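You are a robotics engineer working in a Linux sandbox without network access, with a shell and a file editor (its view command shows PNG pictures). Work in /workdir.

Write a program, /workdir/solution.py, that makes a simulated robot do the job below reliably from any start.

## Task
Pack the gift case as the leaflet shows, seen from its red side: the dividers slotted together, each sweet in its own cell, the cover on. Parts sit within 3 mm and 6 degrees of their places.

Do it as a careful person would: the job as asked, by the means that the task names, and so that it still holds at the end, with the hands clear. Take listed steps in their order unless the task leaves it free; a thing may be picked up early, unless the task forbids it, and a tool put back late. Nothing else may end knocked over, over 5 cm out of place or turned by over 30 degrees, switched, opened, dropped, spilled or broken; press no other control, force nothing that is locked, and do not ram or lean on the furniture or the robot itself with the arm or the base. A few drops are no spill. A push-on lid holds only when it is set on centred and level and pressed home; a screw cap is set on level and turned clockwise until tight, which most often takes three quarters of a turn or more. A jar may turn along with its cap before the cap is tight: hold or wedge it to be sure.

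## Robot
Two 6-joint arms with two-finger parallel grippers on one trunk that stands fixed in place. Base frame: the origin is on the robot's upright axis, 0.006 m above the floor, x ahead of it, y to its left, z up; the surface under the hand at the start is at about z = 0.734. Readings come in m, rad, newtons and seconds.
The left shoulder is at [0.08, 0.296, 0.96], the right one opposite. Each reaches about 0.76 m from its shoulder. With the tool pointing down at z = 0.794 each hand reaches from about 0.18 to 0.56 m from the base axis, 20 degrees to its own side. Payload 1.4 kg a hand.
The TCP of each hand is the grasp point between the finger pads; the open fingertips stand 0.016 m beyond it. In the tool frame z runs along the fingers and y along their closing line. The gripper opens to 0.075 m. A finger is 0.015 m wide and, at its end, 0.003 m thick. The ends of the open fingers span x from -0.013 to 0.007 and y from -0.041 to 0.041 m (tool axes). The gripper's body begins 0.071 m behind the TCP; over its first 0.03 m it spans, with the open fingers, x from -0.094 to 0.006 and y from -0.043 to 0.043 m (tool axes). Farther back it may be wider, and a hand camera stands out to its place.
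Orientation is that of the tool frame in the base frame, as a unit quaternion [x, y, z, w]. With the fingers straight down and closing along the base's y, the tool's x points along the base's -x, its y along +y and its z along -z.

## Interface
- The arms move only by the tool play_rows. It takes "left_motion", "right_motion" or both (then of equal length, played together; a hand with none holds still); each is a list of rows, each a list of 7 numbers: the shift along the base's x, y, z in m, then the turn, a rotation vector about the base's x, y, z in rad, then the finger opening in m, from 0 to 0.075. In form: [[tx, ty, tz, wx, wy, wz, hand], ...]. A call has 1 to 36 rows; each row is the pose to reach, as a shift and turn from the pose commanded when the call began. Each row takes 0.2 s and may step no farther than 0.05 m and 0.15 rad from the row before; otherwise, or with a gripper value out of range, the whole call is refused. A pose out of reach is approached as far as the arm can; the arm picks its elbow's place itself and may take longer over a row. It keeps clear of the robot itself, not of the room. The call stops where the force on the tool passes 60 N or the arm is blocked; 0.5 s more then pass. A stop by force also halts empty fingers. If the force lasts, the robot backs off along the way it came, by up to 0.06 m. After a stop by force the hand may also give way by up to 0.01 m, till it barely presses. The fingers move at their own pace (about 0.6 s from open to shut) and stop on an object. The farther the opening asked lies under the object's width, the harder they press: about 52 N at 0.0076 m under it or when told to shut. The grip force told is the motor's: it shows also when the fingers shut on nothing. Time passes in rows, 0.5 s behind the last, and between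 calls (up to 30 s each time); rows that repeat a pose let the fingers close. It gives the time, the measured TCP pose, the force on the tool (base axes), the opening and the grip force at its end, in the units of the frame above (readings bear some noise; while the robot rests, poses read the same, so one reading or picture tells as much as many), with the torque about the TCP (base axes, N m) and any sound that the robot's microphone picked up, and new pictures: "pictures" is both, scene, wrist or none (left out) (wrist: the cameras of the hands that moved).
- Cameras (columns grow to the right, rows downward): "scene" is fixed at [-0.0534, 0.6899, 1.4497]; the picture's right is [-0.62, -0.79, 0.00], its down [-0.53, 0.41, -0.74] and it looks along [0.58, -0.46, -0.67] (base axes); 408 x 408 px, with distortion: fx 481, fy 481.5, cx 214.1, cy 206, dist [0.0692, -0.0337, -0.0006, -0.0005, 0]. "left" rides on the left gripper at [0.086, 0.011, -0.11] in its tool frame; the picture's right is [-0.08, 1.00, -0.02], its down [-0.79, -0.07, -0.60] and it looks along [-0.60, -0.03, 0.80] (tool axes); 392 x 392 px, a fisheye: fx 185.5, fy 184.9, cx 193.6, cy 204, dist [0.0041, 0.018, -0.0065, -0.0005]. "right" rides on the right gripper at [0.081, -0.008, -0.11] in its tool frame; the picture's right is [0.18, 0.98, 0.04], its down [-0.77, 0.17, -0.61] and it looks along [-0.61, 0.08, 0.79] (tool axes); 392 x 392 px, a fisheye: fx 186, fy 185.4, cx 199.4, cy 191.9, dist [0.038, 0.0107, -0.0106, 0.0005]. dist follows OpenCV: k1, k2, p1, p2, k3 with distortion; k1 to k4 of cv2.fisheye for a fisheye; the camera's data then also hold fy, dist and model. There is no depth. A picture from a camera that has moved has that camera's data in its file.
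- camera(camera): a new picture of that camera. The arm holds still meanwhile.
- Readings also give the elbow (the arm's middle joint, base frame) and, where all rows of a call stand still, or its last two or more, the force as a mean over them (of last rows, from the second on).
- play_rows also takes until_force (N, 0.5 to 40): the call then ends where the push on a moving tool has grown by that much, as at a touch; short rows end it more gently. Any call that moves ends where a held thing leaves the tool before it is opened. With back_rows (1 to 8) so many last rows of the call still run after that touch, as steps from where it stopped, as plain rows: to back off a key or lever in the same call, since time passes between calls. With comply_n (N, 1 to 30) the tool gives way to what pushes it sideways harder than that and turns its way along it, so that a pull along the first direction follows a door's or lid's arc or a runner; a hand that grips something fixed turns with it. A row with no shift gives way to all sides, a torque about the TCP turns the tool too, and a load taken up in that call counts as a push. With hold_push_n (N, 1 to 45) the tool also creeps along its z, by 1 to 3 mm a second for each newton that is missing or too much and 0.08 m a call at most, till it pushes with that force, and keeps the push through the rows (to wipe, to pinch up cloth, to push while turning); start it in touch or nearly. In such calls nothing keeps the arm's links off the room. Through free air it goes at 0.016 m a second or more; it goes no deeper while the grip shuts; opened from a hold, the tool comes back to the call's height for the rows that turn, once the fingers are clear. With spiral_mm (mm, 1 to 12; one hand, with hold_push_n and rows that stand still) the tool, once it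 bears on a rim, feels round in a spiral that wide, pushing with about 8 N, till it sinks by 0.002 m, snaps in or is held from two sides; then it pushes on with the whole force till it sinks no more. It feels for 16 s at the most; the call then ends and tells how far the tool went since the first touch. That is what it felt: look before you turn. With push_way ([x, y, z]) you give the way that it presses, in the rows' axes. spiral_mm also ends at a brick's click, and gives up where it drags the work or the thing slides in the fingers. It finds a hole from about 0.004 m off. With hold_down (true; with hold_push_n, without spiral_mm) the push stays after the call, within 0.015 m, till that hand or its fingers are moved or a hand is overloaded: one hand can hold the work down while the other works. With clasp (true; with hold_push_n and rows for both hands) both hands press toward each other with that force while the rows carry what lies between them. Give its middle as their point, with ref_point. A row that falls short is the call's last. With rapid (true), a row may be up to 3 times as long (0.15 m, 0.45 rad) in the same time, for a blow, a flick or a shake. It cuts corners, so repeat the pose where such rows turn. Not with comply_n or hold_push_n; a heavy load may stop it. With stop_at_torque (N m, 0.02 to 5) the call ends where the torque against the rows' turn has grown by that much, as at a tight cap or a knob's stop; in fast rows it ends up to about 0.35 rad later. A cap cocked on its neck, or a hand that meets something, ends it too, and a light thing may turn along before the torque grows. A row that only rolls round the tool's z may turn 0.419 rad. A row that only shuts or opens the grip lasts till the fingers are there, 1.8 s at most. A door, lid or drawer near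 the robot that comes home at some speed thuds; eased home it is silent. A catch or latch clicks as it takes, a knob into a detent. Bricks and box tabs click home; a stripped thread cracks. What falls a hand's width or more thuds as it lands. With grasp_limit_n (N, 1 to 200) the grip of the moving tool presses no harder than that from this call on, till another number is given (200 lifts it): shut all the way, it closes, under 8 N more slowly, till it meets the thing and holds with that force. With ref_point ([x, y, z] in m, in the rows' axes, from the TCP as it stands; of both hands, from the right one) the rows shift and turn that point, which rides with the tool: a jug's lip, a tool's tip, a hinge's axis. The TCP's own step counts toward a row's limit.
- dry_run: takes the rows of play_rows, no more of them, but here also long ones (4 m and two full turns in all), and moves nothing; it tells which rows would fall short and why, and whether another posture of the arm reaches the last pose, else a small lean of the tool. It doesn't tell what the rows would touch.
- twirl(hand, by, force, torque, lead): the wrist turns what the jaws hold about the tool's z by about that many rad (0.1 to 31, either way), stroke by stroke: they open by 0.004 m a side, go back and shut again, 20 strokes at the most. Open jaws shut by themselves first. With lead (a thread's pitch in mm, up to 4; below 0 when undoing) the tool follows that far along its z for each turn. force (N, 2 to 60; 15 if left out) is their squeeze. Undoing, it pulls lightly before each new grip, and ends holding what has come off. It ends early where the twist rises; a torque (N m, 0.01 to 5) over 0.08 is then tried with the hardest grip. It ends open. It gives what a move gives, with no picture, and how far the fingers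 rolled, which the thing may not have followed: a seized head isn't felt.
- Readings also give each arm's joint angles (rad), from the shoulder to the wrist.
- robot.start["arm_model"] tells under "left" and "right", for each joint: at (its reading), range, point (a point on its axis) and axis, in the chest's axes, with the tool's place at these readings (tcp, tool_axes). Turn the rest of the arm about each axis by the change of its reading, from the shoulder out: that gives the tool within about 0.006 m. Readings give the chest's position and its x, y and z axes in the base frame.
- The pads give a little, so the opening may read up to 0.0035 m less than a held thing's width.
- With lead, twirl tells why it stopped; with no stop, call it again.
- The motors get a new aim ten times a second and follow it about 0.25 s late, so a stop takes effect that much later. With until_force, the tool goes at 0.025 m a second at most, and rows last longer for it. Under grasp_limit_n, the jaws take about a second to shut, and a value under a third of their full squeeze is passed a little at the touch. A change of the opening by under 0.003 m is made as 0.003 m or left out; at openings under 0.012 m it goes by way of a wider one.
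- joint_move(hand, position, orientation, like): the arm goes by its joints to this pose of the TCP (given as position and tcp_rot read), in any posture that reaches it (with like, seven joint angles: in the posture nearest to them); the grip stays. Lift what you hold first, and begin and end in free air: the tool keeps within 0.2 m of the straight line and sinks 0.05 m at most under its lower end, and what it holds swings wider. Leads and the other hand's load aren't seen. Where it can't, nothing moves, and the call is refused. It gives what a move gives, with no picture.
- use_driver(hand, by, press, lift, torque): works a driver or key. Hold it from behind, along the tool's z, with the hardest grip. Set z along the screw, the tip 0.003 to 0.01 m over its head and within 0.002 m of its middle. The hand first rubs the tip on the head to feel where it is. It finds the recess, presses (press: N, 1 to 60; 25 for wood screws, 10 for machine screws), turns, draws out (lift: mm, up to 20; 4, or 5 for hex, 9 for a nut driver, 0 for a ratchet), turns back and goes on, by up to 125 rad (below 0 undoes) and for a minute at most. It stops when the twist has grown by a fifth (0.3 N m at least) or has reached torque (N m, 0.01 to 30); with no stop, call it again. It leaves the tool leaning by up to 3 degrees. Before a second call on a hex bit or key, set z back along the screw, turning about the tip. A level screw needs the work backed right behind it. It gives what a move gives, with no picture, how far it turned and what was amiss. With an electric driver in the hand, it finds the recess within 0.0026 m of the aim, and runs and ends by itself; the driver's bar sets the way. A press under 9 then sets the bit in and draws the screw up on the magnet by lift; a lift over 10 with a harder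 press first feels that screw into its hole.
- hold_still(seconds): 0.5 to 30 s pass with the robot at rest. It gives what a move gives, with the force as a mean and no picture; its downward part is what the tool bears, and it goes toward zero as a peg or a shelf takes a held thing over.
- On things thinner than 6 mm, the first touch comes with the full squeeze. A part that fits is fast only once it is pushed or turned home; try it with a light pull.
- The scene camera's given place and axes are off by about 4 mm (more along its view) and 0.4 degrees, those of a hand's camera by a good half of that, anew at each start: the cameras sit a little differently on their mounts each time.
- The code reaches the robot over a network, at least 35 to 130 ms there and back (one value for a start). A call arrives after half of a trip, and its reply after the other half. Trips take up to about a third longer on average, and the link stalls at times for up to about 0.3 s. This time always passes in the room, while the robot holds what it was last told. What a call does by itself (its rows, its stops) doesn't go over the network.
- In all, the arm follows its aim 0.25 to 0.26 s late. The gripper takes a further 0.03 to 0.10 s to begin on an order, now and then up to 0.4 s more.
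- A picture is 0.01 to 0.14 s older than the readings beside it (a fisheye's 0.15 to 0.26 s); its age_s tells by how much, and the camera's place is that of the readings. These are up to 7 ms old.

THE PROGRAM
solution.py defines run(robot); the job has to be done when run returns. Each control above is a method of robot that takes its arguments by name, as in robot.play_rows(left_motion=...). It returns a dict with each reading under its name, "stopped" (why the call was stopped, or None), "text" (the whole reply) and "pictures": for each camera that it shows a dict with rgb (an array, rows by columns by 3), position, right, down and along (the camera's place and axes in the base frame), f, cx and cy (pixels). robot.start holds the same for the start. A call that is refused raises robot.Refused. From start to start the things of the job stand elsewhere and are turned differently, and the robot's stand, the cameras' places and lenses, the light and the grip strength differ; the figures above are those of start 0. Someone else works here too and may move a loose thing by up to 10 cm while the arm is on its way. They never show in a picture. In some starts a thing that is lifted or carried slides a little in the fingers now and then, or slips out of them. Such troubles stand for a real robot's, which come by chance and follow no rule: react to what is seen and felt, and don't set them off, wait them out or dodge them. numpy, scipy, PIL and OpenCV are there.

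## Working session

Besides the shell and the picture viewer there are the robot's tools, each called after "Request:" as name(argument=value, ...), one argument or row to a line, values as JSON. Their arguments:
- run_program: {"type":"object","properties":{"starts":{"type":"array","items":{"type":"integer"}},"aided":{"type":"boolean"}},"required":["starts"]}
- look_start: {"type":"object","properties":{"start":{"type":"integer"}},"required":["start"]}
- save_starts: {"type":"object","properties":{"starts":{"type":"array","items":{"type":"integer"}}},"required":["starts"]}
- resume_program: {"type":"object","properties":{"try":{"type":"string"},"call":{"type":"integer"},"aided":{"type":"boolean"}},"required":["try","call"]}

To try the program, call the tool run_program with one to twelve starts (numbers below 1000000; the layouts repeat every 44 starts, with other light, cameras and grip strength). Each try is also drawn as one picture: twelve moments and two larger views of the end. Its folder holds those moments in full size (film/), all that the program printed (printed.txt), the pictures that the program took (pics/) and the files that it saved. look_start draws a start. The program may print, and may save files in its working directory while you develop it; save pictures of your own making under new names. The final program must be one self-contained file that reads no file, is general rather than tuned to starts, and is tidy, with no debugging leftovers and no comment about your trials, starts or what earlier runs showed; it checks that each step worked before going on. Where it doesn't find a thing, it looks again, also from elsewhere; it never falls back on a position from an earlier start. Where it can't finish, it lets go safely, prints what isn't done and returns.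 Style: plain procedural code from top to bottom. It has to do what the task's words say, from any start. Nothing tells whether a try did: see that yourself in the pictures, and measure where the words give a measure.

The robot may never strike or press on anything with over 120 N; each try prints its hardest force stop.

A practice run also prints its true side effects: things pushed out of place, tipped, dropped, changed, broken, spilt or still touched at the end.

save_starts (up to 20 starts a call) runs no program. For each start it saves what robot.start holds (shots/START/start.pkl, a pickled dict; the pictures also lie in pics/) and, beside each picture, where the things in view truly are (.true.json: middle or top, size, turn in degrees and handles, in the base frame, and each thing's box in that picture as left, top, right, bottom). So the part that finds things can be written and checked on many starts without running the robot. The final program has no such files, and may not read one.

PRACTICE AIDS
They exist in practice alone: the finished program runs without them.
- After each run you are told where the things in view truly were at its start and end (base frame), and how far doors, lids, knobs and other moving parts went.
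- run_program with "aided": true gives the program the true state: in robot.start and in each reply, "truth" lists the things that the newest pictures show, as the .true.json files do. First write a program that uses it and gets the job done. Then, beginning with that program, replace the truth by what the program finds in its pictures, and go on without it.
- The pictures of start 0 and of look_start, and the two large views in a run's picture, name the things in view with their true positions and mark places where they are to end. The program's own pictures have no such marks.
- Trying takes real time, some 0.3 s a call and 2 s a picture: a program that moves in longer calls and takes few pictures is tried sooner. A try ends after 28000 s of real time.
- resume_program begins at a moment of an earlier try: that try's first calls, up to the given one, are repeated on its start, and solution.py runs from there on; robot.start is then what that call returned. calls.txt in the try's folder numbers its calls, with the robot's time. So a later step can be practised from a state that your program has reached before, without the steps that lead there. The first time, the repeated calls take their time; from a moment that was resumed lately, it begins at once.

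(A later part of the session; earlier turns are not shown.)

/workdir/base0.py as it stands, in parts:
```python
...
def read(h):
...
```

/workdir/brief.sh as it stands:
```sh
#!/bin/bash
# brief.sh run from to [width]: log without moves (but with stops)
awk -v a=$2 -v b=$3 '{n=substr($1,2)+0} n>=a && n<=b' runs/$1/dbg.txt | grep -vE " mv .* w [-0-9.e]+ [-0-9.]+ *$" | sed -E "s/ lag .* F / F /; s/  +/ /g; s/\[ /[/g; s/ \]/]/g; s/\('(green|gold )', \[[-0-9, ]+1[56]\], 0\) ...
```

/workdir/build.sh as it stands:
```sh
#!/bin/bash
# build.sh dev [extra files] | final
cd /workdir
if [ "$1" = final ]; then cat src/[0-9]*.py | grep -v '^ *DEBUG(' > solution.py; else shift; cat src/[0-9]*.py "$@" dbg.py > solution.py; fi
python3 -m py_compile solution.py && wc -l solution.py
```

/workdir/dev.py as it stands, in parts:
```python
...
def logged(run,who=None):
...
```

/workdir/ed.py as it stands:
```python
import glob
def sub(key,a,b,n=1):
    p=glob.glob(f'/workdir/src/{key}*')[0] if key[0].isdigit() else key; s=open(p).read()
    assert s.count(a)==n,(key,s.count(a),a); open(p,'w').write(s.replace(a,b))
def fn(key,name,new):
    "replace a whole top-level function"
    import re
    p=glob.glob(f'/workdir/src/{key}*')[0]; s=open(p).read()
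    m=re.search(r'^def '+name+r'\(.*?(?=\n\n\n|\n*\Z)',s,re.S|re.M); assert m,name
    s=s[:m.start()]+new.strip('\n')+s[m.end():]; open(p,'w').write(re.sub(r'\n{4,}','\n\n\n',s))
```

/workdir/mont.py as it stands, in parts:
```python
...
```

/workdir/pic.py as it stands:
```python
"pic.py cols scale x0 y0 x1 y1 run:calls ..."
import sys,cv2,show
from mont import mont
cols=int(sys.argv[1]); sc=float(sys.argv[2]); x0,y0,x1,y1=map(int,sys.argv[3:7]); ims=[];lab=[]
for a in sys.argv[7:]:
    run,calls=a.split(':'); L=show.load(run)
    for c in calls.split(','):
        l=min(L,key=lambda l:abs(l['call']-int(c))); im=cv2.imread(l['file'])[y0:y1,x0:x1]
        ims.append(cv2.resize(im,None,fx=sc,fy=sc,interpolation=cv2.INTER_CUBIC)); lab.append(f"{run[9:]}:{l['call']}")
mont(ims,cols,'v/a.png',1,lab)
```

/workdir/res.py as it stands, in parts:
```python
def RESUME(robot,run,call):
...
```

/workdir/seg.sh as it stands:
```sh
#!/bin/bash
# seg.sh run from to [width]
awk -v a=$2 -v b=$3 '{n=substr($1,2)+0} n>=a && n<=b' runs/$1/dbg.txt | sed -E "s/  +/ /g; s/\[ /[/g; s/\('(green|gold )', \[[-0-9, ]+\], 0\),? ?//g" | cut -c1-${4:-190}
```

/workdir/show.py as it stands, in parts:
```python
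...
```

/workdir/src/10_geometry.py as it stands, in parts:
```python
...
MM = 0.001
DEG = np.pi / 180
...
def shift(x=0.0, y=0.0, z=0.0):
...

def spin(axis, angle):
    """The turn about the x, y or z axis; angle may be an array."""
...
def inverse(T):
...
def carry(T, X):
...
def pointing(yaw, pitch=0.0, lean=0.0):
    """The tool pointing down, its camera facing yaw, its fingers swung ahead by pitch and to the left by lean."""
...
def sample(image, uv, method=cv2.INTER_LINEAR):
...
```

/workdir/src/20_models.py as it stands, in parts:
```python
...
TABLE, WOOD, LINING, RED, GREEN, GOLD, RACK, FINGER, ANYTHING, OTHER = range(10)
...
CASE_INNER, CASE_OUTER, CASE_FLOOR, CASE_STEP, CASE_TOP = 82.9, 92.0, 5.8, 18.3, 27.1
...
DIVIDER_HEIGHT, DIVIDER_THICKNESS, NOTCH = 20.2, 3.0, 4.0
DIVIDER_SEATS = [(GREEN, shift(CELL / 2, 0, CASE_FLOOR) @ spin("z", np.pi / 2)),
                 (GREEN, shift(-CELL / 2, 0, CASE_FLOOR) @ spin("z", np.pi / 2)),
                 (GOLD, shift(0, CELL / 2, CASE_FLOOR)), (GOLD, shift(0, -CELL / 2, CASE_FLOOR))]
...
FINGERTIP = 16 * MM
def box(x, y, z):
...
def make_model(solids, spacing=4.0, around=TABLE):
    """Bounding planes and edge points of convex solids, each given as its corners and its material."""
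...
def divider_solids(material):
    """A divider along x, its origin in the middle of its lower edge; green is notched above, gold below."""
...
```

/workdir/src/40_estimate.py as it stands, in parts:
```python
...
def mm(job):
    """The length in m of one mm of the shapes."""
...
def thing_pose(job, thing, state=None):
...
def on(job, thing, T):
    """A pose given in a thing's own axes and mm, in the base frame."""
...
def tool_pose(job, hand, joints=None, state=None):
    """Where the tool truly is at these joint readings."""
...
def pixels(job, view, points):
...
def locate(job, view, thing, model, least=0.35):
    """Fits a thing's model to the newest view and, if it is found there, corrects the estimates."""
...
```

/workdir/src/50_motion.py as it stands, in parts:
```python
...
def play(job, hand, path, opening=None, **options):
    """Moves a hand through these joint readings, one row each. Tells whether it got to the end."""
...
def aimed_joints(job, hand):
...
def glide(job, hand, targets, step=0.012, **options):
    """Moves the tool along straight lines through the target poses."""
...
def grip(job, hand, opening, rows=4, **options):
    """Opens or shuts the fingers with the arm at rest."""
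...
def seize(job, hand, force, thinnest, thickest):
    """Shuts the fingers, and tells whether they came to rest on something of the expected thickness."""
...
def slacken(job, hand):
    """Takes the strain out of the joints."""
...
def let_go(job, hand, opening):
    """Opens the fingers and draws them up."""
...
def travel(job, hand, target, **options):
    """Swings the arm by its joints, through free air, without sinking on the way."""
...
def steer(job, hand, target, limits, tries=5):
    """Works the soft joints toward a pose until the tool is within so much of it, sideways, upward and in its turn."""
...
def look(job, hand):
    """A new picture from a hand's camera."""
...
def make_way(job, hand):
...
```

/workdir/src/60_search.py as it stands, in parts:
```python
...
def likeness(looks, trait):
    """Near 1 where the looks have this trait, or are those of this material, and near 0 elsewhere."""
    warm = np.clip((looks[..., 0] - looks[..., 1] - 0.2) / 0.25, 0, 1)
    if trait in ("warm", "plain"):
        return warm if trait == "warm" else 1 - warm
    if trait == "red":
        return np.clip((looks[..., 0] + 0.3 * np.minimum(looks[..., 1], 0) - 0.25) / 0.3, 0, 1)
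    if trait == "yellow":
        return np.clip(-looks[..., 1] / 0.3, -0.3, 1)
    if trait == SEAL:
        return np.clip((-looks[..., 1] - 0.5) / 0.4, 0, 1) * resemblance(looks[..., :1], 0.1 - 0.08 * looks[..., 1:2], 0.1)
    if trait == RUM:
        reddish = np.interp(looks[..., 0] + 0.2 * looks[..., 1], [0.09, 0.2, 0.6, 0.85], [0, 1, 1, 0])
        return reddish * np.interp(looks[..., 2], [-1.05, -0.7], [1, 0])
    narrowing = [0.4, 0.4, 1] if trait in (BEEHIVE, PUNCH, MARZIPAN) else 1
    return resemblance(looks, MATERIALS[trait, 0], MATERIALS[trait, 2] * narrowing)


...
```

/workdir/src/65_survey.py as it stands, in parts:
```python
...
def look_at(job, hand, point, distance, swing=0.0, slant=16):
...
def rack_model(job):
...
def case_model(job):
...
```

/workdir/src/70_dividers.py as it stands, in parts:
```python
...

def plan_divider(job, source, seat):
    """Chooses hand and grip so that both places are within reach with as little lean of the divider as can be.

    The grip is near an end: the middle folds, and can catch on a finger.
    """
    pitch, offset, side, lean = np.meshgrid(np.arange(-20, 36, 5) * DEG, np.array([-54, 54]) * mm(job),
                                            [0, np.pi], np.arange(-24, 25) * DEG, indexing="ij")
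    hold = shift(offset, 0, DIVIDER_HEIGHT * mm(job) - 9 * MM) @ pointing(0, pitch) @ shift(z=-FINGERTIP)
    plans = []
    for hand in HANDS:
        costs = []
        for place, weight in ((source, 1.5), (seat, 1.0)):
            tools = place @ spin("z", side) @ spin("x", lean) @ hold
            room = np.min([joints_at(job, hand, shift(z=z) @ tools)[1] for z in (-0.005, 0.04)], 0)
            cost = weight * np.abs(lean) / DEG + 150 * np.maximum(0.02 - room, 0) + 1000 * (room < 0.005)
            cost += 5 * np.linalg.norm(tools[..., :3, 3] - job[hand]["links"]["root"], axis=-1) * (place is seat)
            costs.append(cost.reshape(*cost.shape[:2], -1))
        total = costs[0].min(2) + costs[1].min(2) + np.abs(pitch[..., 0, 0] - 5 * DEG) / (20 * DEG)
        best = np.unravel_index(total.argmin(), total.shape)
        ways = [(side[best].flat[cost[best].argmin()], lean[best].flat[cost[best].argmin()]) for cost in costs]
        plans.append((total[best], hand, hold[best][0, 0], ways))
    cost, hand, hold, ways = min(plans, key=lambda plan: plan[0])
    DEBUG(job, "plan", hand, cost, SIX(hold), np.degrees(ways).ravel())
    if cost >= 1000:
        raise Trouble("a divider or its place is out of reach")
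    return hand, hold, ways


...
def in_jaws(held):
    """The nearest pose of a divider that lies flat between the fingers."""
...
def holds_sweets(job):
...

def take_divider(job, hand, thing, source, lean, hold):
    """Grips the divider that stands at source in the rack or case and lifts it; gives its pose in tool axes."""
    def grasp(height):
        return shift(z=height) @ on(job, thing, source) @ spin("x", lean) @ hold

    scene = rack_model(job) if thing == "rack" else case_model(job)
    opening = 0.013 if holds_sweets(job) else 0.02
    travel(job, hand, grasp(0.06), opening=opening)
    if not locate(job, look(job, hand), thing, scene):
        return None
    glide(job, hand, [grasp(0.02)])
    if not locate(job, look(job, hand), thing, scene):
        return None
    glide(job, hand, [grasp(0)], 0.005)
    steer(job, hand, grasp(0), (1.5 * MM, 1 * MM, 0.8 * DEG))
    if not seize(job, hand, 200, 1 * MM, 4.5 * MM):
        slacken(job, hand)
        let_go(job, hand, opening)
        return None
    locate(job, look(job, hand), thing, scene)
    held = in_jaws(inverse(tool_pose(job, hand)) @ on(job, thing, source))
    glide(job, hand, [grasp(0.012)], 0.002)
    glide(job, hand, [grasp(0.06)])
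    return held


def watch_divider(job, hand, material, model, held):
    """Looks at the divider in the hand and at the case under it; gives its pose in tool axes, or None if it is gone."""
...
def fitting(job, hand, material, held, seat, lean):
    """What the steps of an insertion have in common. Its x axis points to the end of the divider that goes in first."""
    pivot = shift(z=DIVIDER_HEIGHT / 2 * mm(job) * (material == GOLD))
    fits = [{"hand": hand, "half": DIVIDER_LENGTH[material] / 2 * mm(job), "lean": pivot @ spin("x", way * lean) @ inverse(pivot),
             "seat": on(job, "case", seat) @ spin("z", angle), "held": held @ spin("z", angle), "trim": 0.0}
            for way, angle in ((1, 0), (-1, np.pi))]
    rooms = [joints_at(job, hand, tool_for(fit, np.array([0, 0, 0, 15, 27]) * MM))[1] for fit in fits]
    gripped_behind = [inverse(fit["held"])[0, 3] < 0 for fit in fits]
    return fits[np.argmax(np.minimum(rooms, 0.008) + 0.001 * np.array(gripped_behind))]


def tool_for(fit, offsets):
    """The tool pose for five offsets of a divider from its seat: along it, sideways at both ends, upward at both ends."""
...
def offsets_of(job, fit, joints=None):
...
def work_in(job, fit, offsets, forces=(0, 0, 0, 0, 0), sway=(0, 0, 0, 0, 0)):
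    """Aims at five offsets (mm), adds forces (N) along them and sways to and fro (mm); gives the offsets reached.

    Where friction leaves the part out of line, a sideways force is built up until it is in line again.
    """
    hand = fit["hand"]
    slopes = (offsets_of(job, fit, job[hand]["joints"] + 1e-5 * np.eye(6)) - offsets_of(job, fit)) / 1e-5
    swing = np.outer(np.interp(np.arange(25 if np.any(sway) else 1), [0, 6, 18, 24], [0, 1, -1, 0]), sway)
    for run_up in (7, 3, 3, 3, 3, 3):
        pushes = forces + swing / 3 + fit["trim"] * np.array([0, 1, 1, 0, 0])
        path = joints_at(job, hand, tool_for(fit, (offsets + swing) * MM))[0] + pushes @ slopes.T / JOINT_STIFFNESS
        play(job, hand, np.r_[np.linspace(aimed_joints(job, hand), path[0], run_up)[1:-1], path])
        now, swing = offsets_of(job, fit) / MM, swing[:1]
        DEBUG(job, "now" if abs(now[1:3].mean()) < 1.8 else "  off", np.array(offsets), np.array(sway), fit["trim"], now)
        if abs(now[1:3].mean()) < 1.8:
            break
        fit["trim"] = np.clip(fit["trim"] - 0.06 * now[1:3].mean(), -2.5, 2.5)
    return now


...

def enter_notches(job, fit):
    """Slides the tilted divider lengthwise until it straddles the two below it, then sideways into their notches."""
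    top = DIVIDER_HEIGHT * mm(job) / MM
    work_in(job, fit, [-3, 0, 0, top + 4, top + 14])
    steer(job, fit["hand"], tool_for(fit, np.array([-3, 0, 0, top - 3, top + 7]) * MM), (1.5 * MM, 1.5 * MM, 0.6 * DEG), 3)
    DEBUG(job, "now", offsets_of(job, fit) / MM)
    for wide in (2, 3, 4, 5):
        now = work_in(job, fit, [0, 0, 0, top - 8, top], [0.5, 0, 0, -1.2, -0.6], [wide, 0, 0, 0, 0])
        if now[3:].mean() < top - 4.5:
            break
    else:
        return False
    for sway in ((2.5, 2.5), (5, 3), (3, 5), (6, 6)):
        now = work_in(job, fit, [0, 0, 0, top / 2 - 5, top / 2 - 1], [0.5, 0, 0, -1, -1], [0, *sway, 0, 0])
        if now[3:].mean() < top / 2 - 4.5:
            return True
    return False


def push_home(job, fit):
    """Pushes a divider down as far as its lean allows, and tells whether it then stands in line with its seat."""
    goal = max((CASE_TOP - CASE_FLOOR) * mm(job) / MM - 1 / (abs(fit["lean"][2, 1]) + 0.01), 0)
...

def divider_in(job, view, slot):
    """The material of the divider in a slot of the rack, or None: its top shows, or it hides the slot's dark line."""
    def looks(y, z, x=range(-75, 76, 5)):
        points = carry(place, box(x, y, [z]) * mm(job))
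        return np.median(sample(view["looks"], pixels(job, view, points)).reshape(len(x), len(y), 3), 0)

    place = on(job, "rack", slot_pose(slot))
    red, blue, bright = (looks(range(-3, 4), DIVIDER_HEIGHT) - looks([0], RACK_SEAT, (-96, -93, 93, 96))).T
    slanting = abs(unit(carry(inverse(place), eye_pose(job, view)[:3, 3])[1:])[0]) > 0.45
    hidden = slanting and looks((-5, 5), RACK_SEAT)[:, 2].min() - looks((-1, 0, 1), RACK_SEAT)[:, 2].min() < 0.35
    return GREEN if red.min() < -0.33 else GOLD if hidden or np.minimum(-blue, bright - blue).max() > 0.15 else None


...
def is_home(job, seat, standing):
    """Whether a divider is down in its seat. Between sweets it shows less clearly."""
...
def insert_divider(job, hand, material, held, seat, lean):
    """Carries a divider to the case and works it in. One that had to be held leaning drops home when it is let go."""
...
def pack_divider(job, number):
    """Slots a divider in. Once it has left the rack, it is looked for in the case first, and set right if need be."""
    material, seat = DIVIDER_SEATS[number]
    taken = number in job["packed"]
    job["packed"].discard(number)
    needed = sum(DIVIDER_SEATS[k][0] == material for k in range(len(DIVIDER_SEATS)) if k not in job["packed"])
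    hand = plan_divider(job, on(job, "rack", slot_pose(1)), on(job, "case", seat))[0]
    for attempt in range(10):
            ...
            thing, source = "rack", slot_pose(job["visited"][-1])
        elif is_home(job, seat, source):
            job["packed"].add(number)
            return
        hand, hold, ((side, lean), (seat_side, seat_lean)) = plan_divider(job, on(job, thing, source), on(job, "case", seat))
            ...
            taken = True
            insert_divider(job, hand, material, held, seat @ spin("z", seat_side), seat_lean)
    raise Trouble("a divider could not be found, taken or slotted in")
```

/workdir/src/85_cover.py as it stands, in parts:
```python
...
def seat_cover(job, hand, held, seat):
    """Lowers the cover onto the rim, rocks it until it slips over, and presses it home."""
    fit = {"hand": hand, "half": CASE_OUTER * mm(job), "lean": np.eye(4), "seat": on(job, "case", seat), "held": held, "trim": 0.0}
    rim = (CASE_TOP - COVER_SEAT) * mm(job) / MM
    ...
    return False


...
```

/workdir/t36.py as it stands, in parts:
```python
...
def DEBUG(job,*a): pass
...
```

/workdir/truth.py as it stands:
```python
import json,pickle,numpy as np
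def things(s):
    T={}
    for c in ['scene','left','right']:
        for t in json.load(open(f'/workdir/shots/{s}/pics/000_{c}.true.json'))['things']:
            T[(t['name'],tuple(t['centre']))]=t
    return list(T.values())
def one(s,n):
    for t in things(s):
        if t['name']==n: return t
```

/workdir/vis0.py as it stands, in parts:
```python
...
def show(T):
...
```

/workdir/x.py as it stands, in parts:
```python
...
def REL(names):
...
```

View /workdir/v/a.png

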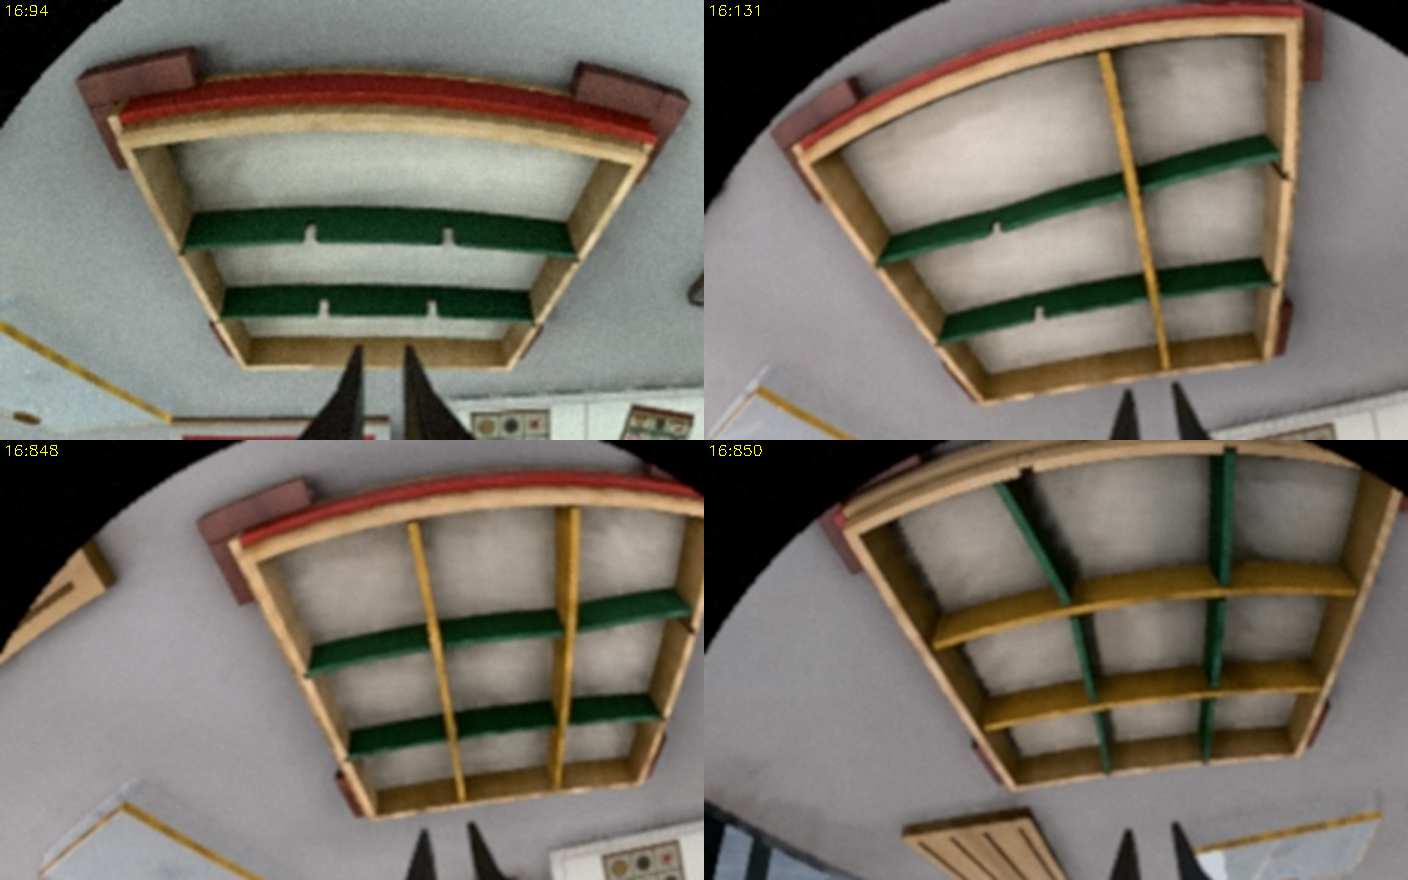

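```bash
cd /workdir; ./brief.sh 048_start26 76 135 150 | grep -v "fit \(case\|rack\)" | head -50; grep -E "result|inspect|plan" runs/048_start26/dbg.txt | sed -n 6,34p | cut -c1-150; ./brief.sh 046_start11 50 68 150
```

```text
[76] fit held 0.98 45 [0.0 0.0 0.0 -0.0 0.0 -0.1]
[76] try
[77] now [-5. 0. 0. 22.95 34.9] [0 0 0 0 0] 0 [-4.5 0.0 0.4 25.8 36.3]
[79] now [-5.66 0.7 0.1 12.1 26.8]
[80] off [0. 0. 0. 10.95 24.9] [0. 1.8 0.6 0. 0.] 0 [4.0 -3.3 -3.3 12.0 23.6]
[81] now [0. 0. 0. 10.95 24.9] [0. 1.8 0.6 0. 0.] 0.1988 [3.1 -0.1 -0.2 11.3 23.6]
[82] off [0.5 0. 0. 10.95 16.9] [0. 0. 1.8 0. 0.] 0.1988 [4.1 5.6 3.4 7.7 13.0]
[83] off [0.5 0. 0. 10.95 16.9] [0. 0. 1.8 0. 0.] -0.07458 [3.0 2.3 1.5 8.3 13.1]
[84] now [0.5 0. 0. 10.95 16.9] [0. 0. 1.8 0. 0.] -0.1 [3.6 -0.2 -0.4 8.7 13.5]
[84] result True [('green', [-23, 1, 28], 2)]
[85] off [0. 0. 0. 4.14 4.1] [0. 0. 0. 0. 0.] -0.1 [0.2 -2.6 -1.7 0.1 1.7]
[86] now [0. 0. 0. 4.14 4.1] [0. 0. 0. 0. 0.] -0.05921 [0.0 -1.1 -0.7 -0.2 0.9]
[91] fit held 0.61 90 [0.1 -8.7 0.1 1.3 0.9 0.5]
[91] inspect 0.6111 [0.16 -8.7 0.1 1.3 0.9 0.5] [('green', [-23, 1, 16], 2)]
[93] fit held 0.48 282 [0.2 -1.6 -0.1 -4.8 2.4 0.3]
[93] inspect 0.4787 [0.4 -10.34 -0.0 -3.5 3.4 0.9] [('green', [-23, 1, 16], 2)]
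[93] plan right 2.38 [-51.9 0. 25.8 0. 175.0 0.] [0. 0. 0. 0.]
[106] fit held 0.8 45 [-0.64 -0.1 -0.0 0.1 -0.0 0.1]
[106] try
[107] off [-5. 0. 0. 22.95 34.9] [0 0 0 0 0] 0 [-5.1 -2.5 -2.1 25.7 35.9]
[108] now [-5. 0. 0. 22.95 34.9] [0 0 0 0 0] 0.1408 [-3.4 -0.4 0.0 25.2 36.4]
[111] now [-5.94 1.0 0.9 10.5 25.5]
[112] now [0. 0. 0. 10.95 24.9] [0. 1.8 0.6 0. 0.] 0.1408 [2.5 1.2 1.6 11.4 24.0]
[113] off [0.5 0. 0. 10.95 16.9] [0. 0. 1.8 0. 0.] 0.1408 [3.4 4.9 3.4 9.2 13.6]
[114] off [0.5 0. 0. 10.95 16.9] [0. 0. 1.8 0. 0.] -0.1111 [3.7 2.3 1.3 8.7 12.9]
[115] now [0.5 0. 0. 10.95 16.9] [0. 0. 1.8 0. 0.] -0.2231 [3.3 0.8 0.4 9.6 14.2]
[115] result True [('green', [29, 1, 18], 3), ('green', [-23, 1, 28], 2)]
[116] off [0. 0. 0. 4.91 4.9] [0. 0. 0. 0. 0.] -0.2231 [1.6 -4.5 -3.7 8.1 8.8]
[117] off [0. 0. 0. 4.91 4.9] [0. 0. 0. 0. 0.] 0.02485 [1.4 -4.0 -3.6 8.0 8.7]
[118] off [0. 0. 0. 4.91 4.9] [0. 0. 0. 0. 0.] 0.2538 [1.3 -3.1 -3.1 7.7 8.7]
[119] off [0. 0. 0. 4.91 4.9] [0. 0. 0. 0. 0.] 0.4437 [1.2 -2.1 -3.1 8.0 8.5]
[120] off [0. 0. 0. 4.91 4.9] [0. 0. 0. 0. 0.] 0.6046 [1.0 -1.8 -2.7 8.2 8.7]
[121] now [0. 0. 0. 4.91 4.9] [0. 0. 0. 0. 0.] 0.7425 [0.0 0.3 -0.4 7.6 8.7]
[122] now [0. 0. 0. 1.2 1.2] [0. 0. 0. 0. 0.] 0.7425 [0.39 -0.0 -0.7 7.7 8.5]
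[123] now [0. 0. 0. 1.13 1.1] [0.5 1. 1. 0. 0.] 0.7425 [-0.0 1.7 -0.0 7.4 8.4]
[124] now [0. 0. 0. 0.96 0.9] [0.5 1. 1. 0. 0.] 0.7425 [0.3 1.2 -0.0 7.4 8.3]
[125] off [0. 0. 0. 0.91 0.9] [1. 2. 2. 0. 0.] 0.7425 [0.2 2.9 1.8 6.9 8.3]
[126] off [0. 0. 0. 0.91 0.9] [1. 2. 2. 0. 0.] 0.5998 [0.0 2.5 1.5 6.9 8.6]
[127] off [0. 0. 0. 0.91 0.9] [1. 2. 2. 0. 0.] 0.4758 [0.0 2.4 1.5 6.6 8.4]
[128] now [0. 0. 0. 0.91 0.9] [1. 2. 2. 0. 0.] 0.3551 [0.1 2. 1.5 6.7 8.4]
[129] now [0. 0. 0. 0.59 0.5] [1.5 3. 3. 0. 0.] 0.3551 [0.4 -0.0 -0.1 7.3 8.5]
[131] fit held 0.82 45 [0.3 -0.1 -0.0 0.1 -0.0 0.1]
[131] try
[132] now [-5. 0. 0. 22.95 34.9] [0 0 0 0 0] 0 [-4.7 -0.8 -0.7 26.2 36.1]
[61] plan right 2.382 [-51.94   0.    25.85   0.   175.01   0.  ] [0. 0. 0. 0.]
[63] plan right 2.382 [-51.95   0.    25.85   0.   175.01   0.  ] [0. 0. 0. 0.]
[84] result True [('green', [28, 0, 15], 0), ('green', [-23, 1, 28], 2)]
[91] inspect 0.6111 [ 0.16 -8.75  0.16  1.36  0.95  0.51] [('green', [29, 0, 15], 0), ('green', [-23, 1, 16], 2)]
[93] inspect 0.4787 [  0.4  -10.34  -0.05  -3.52   3.4    0.96] [('green', [29, 0, 15], 0), ('green', [-23, 1, 16], 2)]
[93] plan right 2.38 [-51.94   0.    25.85   0.   175.01   0.  ] [0. 0. 0. 0.]
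[115] result True [('green', [29, 1, 18], 3), ('green', [-23, 1, 28], 2)]
[141] result True [('green', [29, 0, 18], 3), ('green', [-23, 1, 28], 1)]
[170] result True [('green', [29, 0, 18], 3), ('green', [-23, 1, 31], 1)]
[197] result True [('green', [28, 0, 18], 3), ('green', [-25, 1, 29], 1)]
[226] result True [('green', [29, -1, 18], 3), ('green', [-22, 1, 27], 0)]
[247] result True [('green', [28, 0, 18], 3), ('green', [-28, 0, 30], 1)]
[274] result True [('green', [29, 0, 18], 3), ('green', [-21, -1, 29], 1)]
[295] result True [('green', [29, 0, 18], 3), ('green', [-18, -1, 28], 1)]
[319] inspect 0.5152 [-0.32 -0.12  1.67  2.47 -2.46 -6.31] [('green', [30, 0, 15], 0), ('green', [-21, -2, 16], 0)]
[321] inspect 0.5532 [ 0.08  0.05  0.64  3.23 -2.56 -6.52] [('green', [30, 0, 15], 0), ('green', [-21, -2, 16], 0)]
[321] plan right 2.377 [-51.92   0.    25.84   0.   175.01   0.  ] [0. 0. 0. 0.]
[342] result True [('green', [29, 0, 15], 0), ('green', [-26, 1, 29], 4)]
[349] inspect 0.9286 [-0.45 -0.11  1.31 -1.84 -1.93  0.48] [('green', [29, 1, 15], 0), ('green', [-29, 0, 15], 0)]
[351] inspect 0.8107 [-0.06 -0.39 -0.85 -2.34  0.09  0.42] [('green', [29, 1, 15], 0), ('green', [-29, 0, 15], 0)]
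[351] plan right 2.452 [-52.01   0.    25.87   0.   175.01   0.  ] [0. 0. 0. 0.]
[353] plan right 2.453 [-52.01   0.    25.87   0.   175.01   0.  ] [0. 0. 0. 0.]
[376] result True [('gold ', [0, 29, 18], 2), ('green', [28, 0, 15], 0), ('green', [-28, 0, 15], 0)]
[384] inspect 0.7857 [-0.51  0.45 -0.   -0.04 -0.59 -0.47] [('gold ', [-1, 28, 15], 0), ('green', [28, 0, 15], 0), ('green', [-29, 0, 15], 0)]
[386] inspect 0.7927 [-0.24  0.67 -0.01  0.89 -0.36 -0.65] [('gold ', [-1, 28, 15], 0), ('green', [28, 0, 15], 0), ('green', [-29, 0, 15], 0)]
[386] plan right 2.324 [-52.01   0.    25.87   0.   175.01   0.  ] [0. 0. 0. 0.]
[388] plan right 2.324 [-52.01   0.    25.87   0.   175.01   0.  ] [0. 0. 0. 0.]
[410] result True [('gold ', [-1, 28, 15], 0), ('gold ', [0, -29, 18], 2), ('green', [28, 0, 15], 0), ('green', [-29, -1, 15], 0)]
[416] inspect 0.8 [-0.22 -0.12 -0.24 -0.73 -0.88 -0.61] [('gold ', [-1, 29, 15], 1), ('gold ', [-1, -28, 15], 0), ('green', [28, 0, 15], 0), ('green',
[50] fit held 0.8 44 [1.05 -0.0 -0.0 -0.3 -0.0 -0.1]
[50] fit case 0.68 438 [-0.8 2.5 -1.0 0.2 0.0 -0.0]
[50] try
[51] off [-5. 0. 0. 25.4 37.4] [0 0 0 0 0] 0 [-7.67 2.6 1.9 28.3 38.7]
[52] off [-5. 0. 0. 25.4 37.4] [0 0 0 0 0] -0.1393 [-4.95 -1.9 -1.9 26.7 38.0]
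[53] now [-5. 0. 0. 25.4 37.4] [0 0 0 0 0] -0.0204 [-5.08 0.1 -0.0 26.8 38.6]
[55] now [-5.66 -1.5 -1.1 12.4 27.6]
[56] now [0. 0. 0. 13.4 27.4] [0. 1.8 0.6 0. 0.] -0.0204 [2.49 -0.9 -0.6 16.2 28.6]
[57] off [0.5 0. 0. 13.4 19.4] [0. 0. 1.8 0. 0.] -0.0204 [4.31 -2.9 -2.5 10.3 15.5]
[58] now [0.5 0. 0. 13.4 19.4] [0. 0. 1.8 0. 0.] 0.1434 [3.86 -0.5 -0.2 11.5 15.8]
[58] result True [('green', [33, -2, 30], 1)]
[59] now [0. 0. 0. 6.72 6.7] [0. 0. 0. 0. 0.] 0.1434 [-0.1 0.3 0.3 4.0 5.7]
[60] now [0 0 0 0 0] [0. 0. 0. 0. 0.] 0.1434 [-0.34 0.3 0.3 0.1 1.8]
[65] fit case 0.79 338 [0.2 0.6 0.2 0.2 -0.1 0.2]
[65] fit held 0.55 84 [0.4 -7.7 3.1 0.0 1.8 -0.2]
[65] inspect 0.5476 [0.49 -7.7 3.1 0.0 1.8 -0.2] [('green', [33, -1, 18], 2)]
[67] fit case 0.88 338 [-0.6 2.2 0.2 0.1 -0.1 0.2]
[67] fit held 0.47 281 [-2.1 -1.9 -1.5 -5.2 1.3 0.0]
[67] inspect 0.4662 [-1.75 -9.7 1.6 -5.1 3.1 -0.1] [('green', [33, -1, 18], 2)]
[67] plan left 2.401 [-58.16 0. 28.1 0. 175.0 0.] [180. 0. 180. 0.]
```

```bash
cd /workdir && cat res.py; cat > x2.py <<'E'
def run(robot):
    job=RESUME(robot,'048_start19',111); hand='right'
    material,seat=DIVIDER_SEATS[1]
    hold = shift(-54*mm(job), 0, DIVIDER_HEIGHT * mm(job) - 9 * MM) @ pointing(0, 5*DEG) @ shift(z=-FINGERTIP)
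    held=inverse(hold); model = make_model(divider_solids(material), 2, ANYTHING)
    held = watch_divider(job, hand, material, model, held)
    fit=fitting(job,hand,material,held,seat,0)
    rim = (CASE_TOP - CASE_FLOOR) * mm(job) / MM; low=rim-12
    work_in(job, fit, [-5, 0, 0, rim + 3, rim + 15])
    steer(job, hand, tool_for(fit, np.array([-25, 0, 0, low, rim + 6]) * MM), (1.5 * MM, 1 * MM, 0.6 * DEG), 4)
    T=tool_pose(job,hand); q=aimed_joints(job,hand)
    for a in (0,0.4,0.45,0.5,0.55,0.6,0.7,0.8,0.9,0.7,0.5,0):
        play(job,hand,(q+[0,0,0,0,0,a])[None])
        if a in (0,0.5,0.7,0.9): look(job,hand); DEBUG(job,'now',a,[(t['centre'],t['yaw']) for t in DSTATE['truth'].get('green divider',[])])
E
./build.sh dev x.py res.py x2.py
```

```text
def RESUME(robot,run,call):
    import pickle
    L=pickle.load(open(f'/workdir/runs/{run}/log.pkl','rb')); job=[l for l in L if l['call']==call][0]['job']; job['robot']=robot
    for l in L:
        if l['call']<=call and l['truth']: robot.note({'truth':l['truth']})
    for h in HANDS: job[h].setdefault('holding',job[h]['opening']==0)
    DSTATE['call']=call
    return job
def FINE(name):
    t=min(DSTATE['truth'][name],key=lambda t:abs(INCASE(t)).max()); c=TRUE('gift case')
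    return INCASE(t).round(1),round(float(wrap(t['yaw']-c['yaw'],90)),1),t['tilt'],((np.array(t['foot_top_z'])-c['foot_top_z'][0])/(c['size'][0]/184)).round(1),(np.array(c['centre'])*1000).round(1)
1878 solution.py
```

Request:
resume_program(
  try="048_start19",
  call=111,
  aided=true,
)

```text
start 19: the program ran to its end; ended at 287 s after 25 calls; force stops 0; side effects: sweet long is still touched; picture: runs/049_start19/film.png
truly, at the start (base frame, m): green divider middle [0.343, -0.287, 0.766], turned -119.0 degrees; gold divider middle [0.398, -0.318, 0.766], turned -119.0 degrees; green divider middle [0.371, -0.302, 0.766], turned -119.0 degrees; gold divider middle [0.426, -0.333, 0.766], turned -119.0 degrees; beehive sweet middle [0.542, 0.154, 0.769], turned -74.0 degrees; punch cake middle [0.57, 0.261, 0.767], turned 129.0 degrees; jam biscuit middle [0.419, 0.327, 0.765], turned 53.0 degrees; rum ball middle [0.554, 0.307, 0.768], turned 139.0 degrees; marzipan dome middle [0.475, 0.25, 0.768], turned 39.0 degrees; punch cake middle [0.412, 0.259, 0.767], turned 23.0 degrees; jam biscuit middle [0.443, 0.162, 0.765], turned 113.0 degrees; rum ball middle [0.491, 0.338, 0.768], turned -111.0 degrees; beehive sweet middle [0.492, 0.151, 0.769], turned 38.0 degrees; clear cover middle [0.637, -0.335, 0.774], turned -118.0 degrees; divider rack middle [0.384, -0.31, 0.755], turned -119.0 degrees; gift case middle [0.516, -0.046, 0.763], turned -86.0 degrees
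truly, at the end (base frame, m): green divider middle [0.547, -0.045, 0.765], turned 94.0 degrees; gold divider middle [0.398, -0.318, 0.766], turned -119.0 degrees; green divider middle [0.495, -0.077, 0.789], turned -87.0 degrees; gold divider middle [0.426, -0.333, 0.766], turned -119.0 degrees; beehive sweet middle [0.542, 0.154, 0.769], turned -74.0 degrees; punch cake middle [0.57, 0.261, 0.767], turned 129.0 degrees; jam biscuit middle [0.419, 0.327, 0.765], turned 53.0 degrees; rum ball middle [0.554, 0.307, 0.768], turned 139.0 degrees; marzipan dome middle [0.475, 0.25, 0.768], turned 39.0 degrees; punch cake middle [0.412, 0.259, 0.767], turned 23.0 degrees; jam biscuit middle [0.443, 0.162, 0.765], turned 113.0 degrees; rum ball middle [0.491, 0.338, 0.768], turned -111.0 degrees; beehive sweet middle [0.492, 0.151, 0.769], turned 38.0 degrees; clear cover middle [0.637, -0.335, 0.774], turned -118.0 degrees; gift case middle [0.516, -0.047, 0.763], turned -86.0 degrees; divider rack middle [0.384, -0.31, 0.755], turned -119.0 degrees
```

```bash
cd /workdir; ./seg.sh 049_start19 111 140 170; python3 pic.py 4 1.0 30 0 360 260 049_start19:119,123,127,130
```

```text
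[112] fit held 0.97 31 [1.41 0.18 0.06 0.07 0.03 -0.32]
[112] fit case 0.77 493 [-6.84 1.49 -2.51 -0.1 0.48 0.01]
[113] mv r work_in<run [486.4 -109.9 818.7] lag [1. -0.1 2. ] [-3 -7 4 -6 -4 1] F [-0.7, -0.5, 0.9] w 0.0025 56.9 
[113] now [-5. 0. 0. 25.58 37.58] [0 0 0 0 0] 0 [-2.21 0.43 0.37 28.83 38.74]
[114] mv r steer<run [482.9 -123.4 806.4] lag [-3.1 1.8 -1. ] [4 -2 7 1 -7 0] F [-2.3, -1.5, -0.5] w 0.0025 57.7 
[115] mv r steer<run [487.5 -131.1 805.5] lag [-2.6 0.4 -2.4] [1 0 9 -2 -7 -2] F [1.1, 0.3, -0.6] w 0.0025 57.1 
[116] mv r steer<run [487.8 -131.3 805.7] lag [-3. 0.5 -3.5] [2 3 9 -2 -6 -3] F [-1.0, 0.0, -0.6] w 0.0025 56.5 
[117] mv r steer<run [488.3 -131.5 806.5] lag [-3. 0.5 -3.8] [3 3 9 -3 -2 1] F [-0.3, 0.1, -0.5] w 0.0025 57 
[118] mv r run<run [488.3 -131.5 806.5] lag [-3. 0.5 -3.8] [3 3 9 -3 -2 1] F [0.0, 0.0, 0.1] w 0.0025 56.9 
[119] now 0 [([0.546, -0.045, 0.765], 94.0), ([0.492, -0.075, 0.786], -86.0)]
[120] mv r run<run [471.9 -129.5 809.6] lag [-0.8 0.4 0. ] [2 0 1 2 1 -2] F [-0.7, -1.9, 0.7] w 0.0025 56.8 
[121] mv r run<run [470.3 -128.7 809.4] lag [-0.2 0.3 -0. ] [1 -1 3 -2 0 0] F [0.2, -0.6, 0.3] w 0.0025 56.9 
[122] mv r run<run [468.5 -128. 808.9] lag [0.2 0.2 -0.5] [1 -1 4 -6 2 1] F [0.1, -0.1, -0.5] w 0.0025 57.4 
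[123] now 0.5 [([0.546, -0.045, 0.765], 94.0), ([0.502, -0.077, 0.789], -115.0)]
[124] mv r run<run [466.3 -127. 809.2] lag [-0. 0.5 -0.2] [0 -1 2 -3 -2 2] F [5.0, 2.7, -0.2] w 0.0025 57.4 
[125] mv r run<run [463.8 -126.8 809.2] lag [-0.6 -0.4 -0.2] [-1 -2 5 -2 -2 1] F [4.5, 3.0, -0.8] w 0.0025 56.5 
[126] mv r run<run [459.7 -125.1 808.3] lag [-0.9 -0.7 -1. ] [0 -3 10 -5 1 -4] F [-1.1, -0.5, 0.4] w 0.0025 56.7 
[127] now 0.7 [([0.547, -0.045, 0.765], 94.0), ([0.496, -0.075, 0.789], -120.0)]
[128] mv r run<run [455.5 -122.7 807.6] lag [-1.6 -1. -1.6] [0 -2 11 -5 1 -2] F [-1.5, 0.5, 0.5] w 0.0025 57 
[129] mv r run<run [452.8 -119.6 808.3] lag [-1.2 -0.7 -0.7] [1 -3 9 -3 1 -6] F [0.4, 0.4, 0.1] w 0.0025 57.1 
[130] now 0.9 [([0.548, -0.045, 0.765], 93.0), ([0.491, -0.071, 0.789], -124.0)]
[131] mv r run<run [458. -125.7 807.2] lag [-2.2 -0.9 -2. ] [1 -2 13 -5 2 3] F [-0.5, -0.5, 0.0] w 0.0025 57.1 
[132] now 0.7 [([0.548, -0.045, 0.765], 94.0), ([0.496, -0.076, 0.788], -121.0)]
[133] mv r run<run [466.3 -130.1 806.8] lag [-1.4 -0.5 -2.4] [1 0 10 -7 3 1] F [-3.6, -1.0, -0.3] w 0.0025 56.6 
[134] now 0.5 [([0.547, -0.045, 0.765], 94.0), ([0.501, -0.078, 0.788], -115.0)]
[135] mv r run<run [488.7 -133.4 808.5] lag [-0.4 0.8 -0.7] [2 -1 5 -6 0 3] F [5.0, 2.4, -1.0] w 0.0025 56.8 
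[136] now 0 [([0.547, -0.045, 0.765], 94.0), ([0.495, -0.077, 0.789], -87.0)]
[136] cpu 0.6946
```

View /workdir/v/a.png

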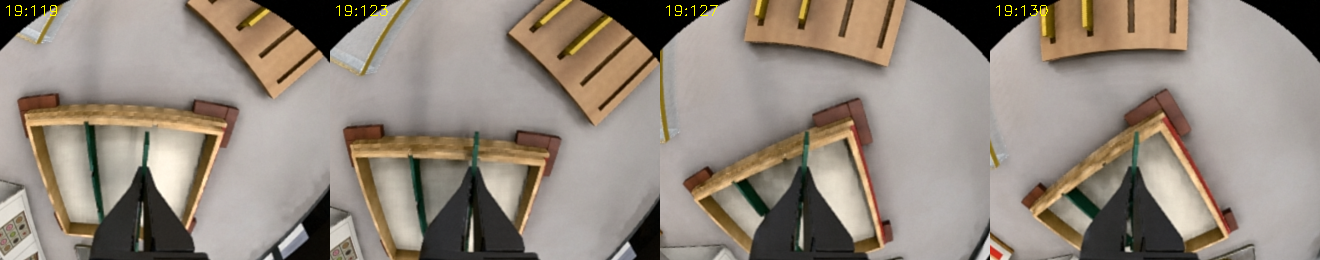

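```bash
cd /workdir && cat > /tmp/e.py <<'E'
from ed import *
sub('70','''def plan_divider(job, source, seat):
    """Chooses hand and grip so that both places are within reach with as little lean of the divider as can be.

    The grip is near an end: the middle folds, and can catch on a finger.
''','''def plan_divider(job, source, seat, end=0):
    """Chooses hand and grip so that both places are within reach with as little lean of the divider as can be.

    The grip is near the given end (1 or -1), or near either: the middle folds, and can catch on a finger.
''')
sub('70','''            costs.append(cost.reshape(*cost.shape[:2], -1))''','''            cost += 1000 * (offset * np.cos(side) * end < 0)
            costs.append(cost.reshape(*cost.shape[:2], -1))''')
sub('70','''"held": held @ spin("z", angle), "trim": 0.0}''','''"held": held @ spin("z", angle), "trim": 0.0, "play": 1.8}''')
sub('85','''"held": held, "trim": 0.0}''','''"held": held, "trim": 0.0, "play": 1.8}''')
sub('70','''        if abs(now[1:3].mean()) < 1.8:''','''        if abs(now[1:3].mean()) < fit["play"]:''')
fn('70','enter_notches','''def enter_notches(job, fit):
    """Slides the tilted divider lengthwise until it straddles the two below it, then sideways into their notches.

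    It stops as soon as it sinks, and pushes less toward the middle of the case, where those two would bow.
    """
    top, outward = DIVIDER_HEIGHT * mm(job) / MM, -np.sign((inverse(fit["seat"]) @ thing_pose(job, "case"))[1, 3])
    work_in(job, fit, [-3, 0, 0, top + 4, top + 14])
    steer(job, fit["hand"], tool_for(fit, np.array([-3, 0, 0, top - 3, top + 7]) * MM), (1.5 * MM, 1.5 * MM, 0.6 * DEG), 3)
    DEBUG(job, "now", offsets_of(job, fit) / MM)
    for push in (1, 1.6, 2.2, 2.8):
        if work_in(job, fit, [0, 0, 0, top - 8, top], [push, 0, 0, -1.2, -0.6])[3:].mean() < top - 4.5:
            break
    else:
        return False
    fit.update(trim=0.0, play=np.inf)
    for aside in outward * np.array([0, 1.5, -1, 3, -2, 4.5, -3]):
        now = work_in(job, fit, [0, aside, aside, top / 2 - 5, top / 2 - 1], [0.8, aside / 3, aside / 3, -1, -1])
        if now[3:].mean() < top / 2 - 4.5:
            return True
    return False
''')
sub('70','''def divider_in(job, view, slot):''','''def end_offset(job, view, seat, end):
    """How far (mm) that end of a green divider stands beside its groove; 0 if it doesn't show."""
    offsets = np.arange(-28, 28.1, 0.5)
    slab = box(end * np.array([72, 75, 78]), (-1.5, 0, 1.5), np.linspace(0, DIVIDER_HEIGHT, 8))
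    points = carry(on(job, "case", seat), (slab + offsets[:, None, None] * [0, 1, 0]) * mm(job))
    green = likeness(sample(view["looks"], pixels(job, view, points)), "green").mean(1)
    return np.average(offsets, weights=np.maximum(green - 0.85 * green.max(), 0)) if green.max() > 0.4 else 0


def tuck_end(job, seat, end):
    """Closes the fingers loosely round an end of a bowed divider and sways it along the wall, till it springs into its groove."""
    hand, hold, (_, (side, lean)) = plan_divider(job, on(job, "case", seat), on(job, "case", seat), end)
    make_way(job, hand)
    if reach_for(job, hand, "case", seat @ spin("z", side), lean, hold, 0.05):
        grip(job, hand, (4.5 + 10 * abs(lean)) * MM, 8, grasp_limit_n=200)
        fit = fitting(job, hand, GREEN, inverse(hold), seat @ spin("z", side), lean)
        work_in(job, dict(fit, play=np.inf), [0, 0, 0, 0, 0], sway=[0, 1.5, 1.5, 0, 0])
        let_go(job, hand, 0.02)


def tuck_ends(job, hand, count):
    """Sees to it that the ends of so many green dividers are in their grooves, and tells whether they are."""
    for attempt in range(5):
        view = look_at(job, hand, thing_pose(job, "case")[:3, 3], 0.19, (0, 0.5, -0.5)[attempt % 3])
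        locate(job, view, "case", case_model(job))
        ends = [(seat, end) for _, seat in DIVIDER_SEATS[:count] for end in (1, -1)]
        offsets = np.abs([end_offset(job, view, seat, end) for seat, end in ends])
        DEBUG(job, "ends", offsets, REL(["green"]))
        if offsets.max() < 2.5:
            return True
        if attempt < 4:
            tuck_end(job, *ends[offsets.argmax()])
    return False


def divider_in(job, view, slot):''')
fn('70','take_divider','''def reach_for(job, hand, thing, source, lean, hold, opening):
    """Brings the open fingers down round the divider that stands at source in the rack or case, if that is still there."""
    def grasp(height):
        return shift(z=height) @ on(job, thing, source) @ spin("x", lean) @ hold

    scene = rack_model(job) if thing == "rack" else case_model(job)
    travel(job, hand, grasp(0.06), opening=opening)
    for height, step in ((0.02, 0.012), (0, 0.005)):
        if not locate(job, look(job, hand), thing, scene):
            return False
        glide(job, hand, [grasp(height)], step)
    steer(job, hand, grasp(0), (1.5 * MM, 1 * MM, 0.8 * DEG))
    return True


def take_divider(job, hand, thing, source, lean, hold):
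    """Grips the divider that stands at source in the rack or case and lifts it; gives its pose in tool axes, or None."""
    opening = 0.013 if holds_sweets(job) else 0.02
    if not reach_for(job, hand, thing, source, lean, hold, opening):
        return None
    if not seize(job, hand, 200, 1 * MM, 4.5 * MM):
        slacken(job, hand)
        let_go(job, hand, opening)
        return None
    locate(job, look(job, hand), thing, rack_model(job) if thing == "rack" else case_model(job))
    held = in_jaws(inverse(tool_pose(job, hand)) @ on(job, thing, source))
    for height, step in ((0.012, 0.002), (0.06, 0.012)):
        glide(job, hand, [shift(z=height) @ on(job, thing, source) @ spin("x", lean) @ hold], step)
    return held
''')
sub('70','''            insert_divider(job, hand, material, held, seat @ spin("z", seat_side), seat_lean)
''','''            insert_divider(job, hand, material, held, seat @ spin("z", seat_side), seat_lean)
            tucked = holds_sweets(job) or tuck_ends(job, hand, min(number + 1, 2))
''')
sub('70','''    taken = number in job["packed"]
''','''    taken, tucked = number in job["packed"], True
''')
sub('70','''        elif is_home(job, seat, source):
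            job["packed"].add(number)
''','''        elif is_home(job, seat, source) and (tucked or material == GOLD):
            if not tucked:
                print("An end of a green divider stays beside its groove.")
            job["packed"].add(number)
''')
sub('60','''    if trait == "yellow":''','''    if trait == "green":
        return np.clip((-looks[..., 0] - 0.05) / 0.25, 0, 1)
    if trait == "yellow":''')
E
PYTHONPATH=. python3 /tmp/e.py
cat > t40.py <<'E'
exec(open('dev.py').read())
import os,re
A=[]
for run in sorted(sum([glob.glob(f'runs/{p}') for p in sys.argv[1:]],[])):
    if not os.path.exists(run+'/log.pkl'): continue
    calls=[int(c) for c in re.findall(r'\[(\d+)\] inspect',open(run+'/dbg.txt').read())][:10]; out=[]
    for l,job,v in logged(run[5:],lambda l:l['call'] in calls and not holds_sweets(l['job'])):
        job=l['job']; locate(job,v,'case',case_model(job))
        n=min(len(job['packed'])+1,2); o=np.array([end_offset(job,v,s,e) for _,s in DIVIDER_SEATS[:n] for e in (1,-1)]); A+=list(o)
        if abs(o).max()>1.8: out.append(f"{l['call']}:{o.round(1).tolist()}")
    print(run[5:],*out)
A=abs(np.array(A)); print(len(A),(A==0).mean(),np.percentile(A[A>0],[50,90,95]))
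E
python3 t40.py '048*' '046*' '042*' | cut -c1-260
```

```text
042_start0 158:[-0.1, -2.1, 0.4, -0.4] 160:[-1.1, 3.9, -1.1, 0.7]
042_start18
042_start2 97:[-0.9, 2.6] 131:[-0.8, 2.9, -0.6, -0.2]
042_start34 157:[-2.5, 1.4, 0.0, -0.7]
042_start37
042_start40
042_start42
042_start5 103:[-0.7, 0.5, 14.8, 0.0] 109:[-0.8, 1.0, 15.1, 0.0] 115:[-0.7, 0.6, 9.3, 0.0]
046_start10 94:[-0.4, -0.7, -2.7, -4.4] 96:[-0.6, 1.0, -1.9, -4.1]
046_start11 65:[-2.6, -2.0] 67:[-4.7, -3.9] 146:[0.3, 0.1, -3.4, 0.0] 148:[0.2, 0.7, -5.4, -3.5]
046_start23
046_start3
046_start4
046_start5
046_start6
046_start8
048_start12
048_start13
048_start15 161:[-1.9, 0.2, 0.8, -0.7]
048_start16 131:[-1.1, -0.5, 6.6, -1.3] 133:[0.8, -1.3, 0.0, -1.9] 281:[-0.5, -0.9, 5.4, -1.9] 283:[-1.6, -0.2, 5.0, -2.1] 429:[-1.2, -0.5, 6.1, -1.6] 431:[-1.2, -1.1, 6.9, -1.5]
048_start17 127:[5.0, 6.4] 129:[1.3, 2.9] 133:[6.3, 7.5] 135:[1.8, 2.0] 139:[6.7, 8.2] 141:[1.9, 2.8] 145:[5.3, 6.4] 147:[0.8, 2.4] 151:[4.9, 6.2] 153:[1.5, 2.2]
048_start19 63:[-1.4, -1.8] 129:[-0.4, -0.7, -1.4, -1.9] 161:[-1.1, -0.6, 3.9, -1.8] 163:[-0.6, 0.0, 5.1, -0.9] 298:[-1.0, -0.6, 3.4, -2.0] 300:[0.0, 1.7, 3.1, -1.3]
048_start22
048_start23
048_start26 91:[-0.1, 0.1, -2.6, -3.8] 93:[0.3, -0.5, -2.0, -5.2] 319:[-1.2, -0.4, -14.2, 0.5] 321:[-0.3, -0.6, -15.4, 0.4]
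048_start28
048_start3
048_start6 122:[-0.8, -1.0, 4.6, -2.0] 124:[-1.1, 0.0, 5.1, 0.0] 283:[-1.1, -0.7, 4.9, -1.9] 285:[-1.3, 0.0, 4.5, -2.2] 423:[-1.0, -1.0, 5.4, -1.9] 425:[-1.6, -0.5, 5.2, 0.0]
796 0.059045226130653265 [0.546 1.555 3.398]
```

```bash
cd /workdir && python3 pic.py 3 1.55 10 0 320 200 048_start26:91,93 046_start11:65,146 042_start2:131 042_start0:160; grep -E "^\[(95|97|129|131)\] (inspect|plan)" runs/042_start2/dbg.txt | cut -c1-170
```

```text
[97] inspect 0.7782 [ 0.12 -0.49 -0.65 -2.17  0.47 -0.68] [('green', [29, 0, 15], 0)]
[131] inspect 0.738 [-0.02 -0.03 -0.11  0.09 -2.45  0.18] [('green', [29, 0, 15], 0), ('green', [-28, 1, 15], 0)]
```

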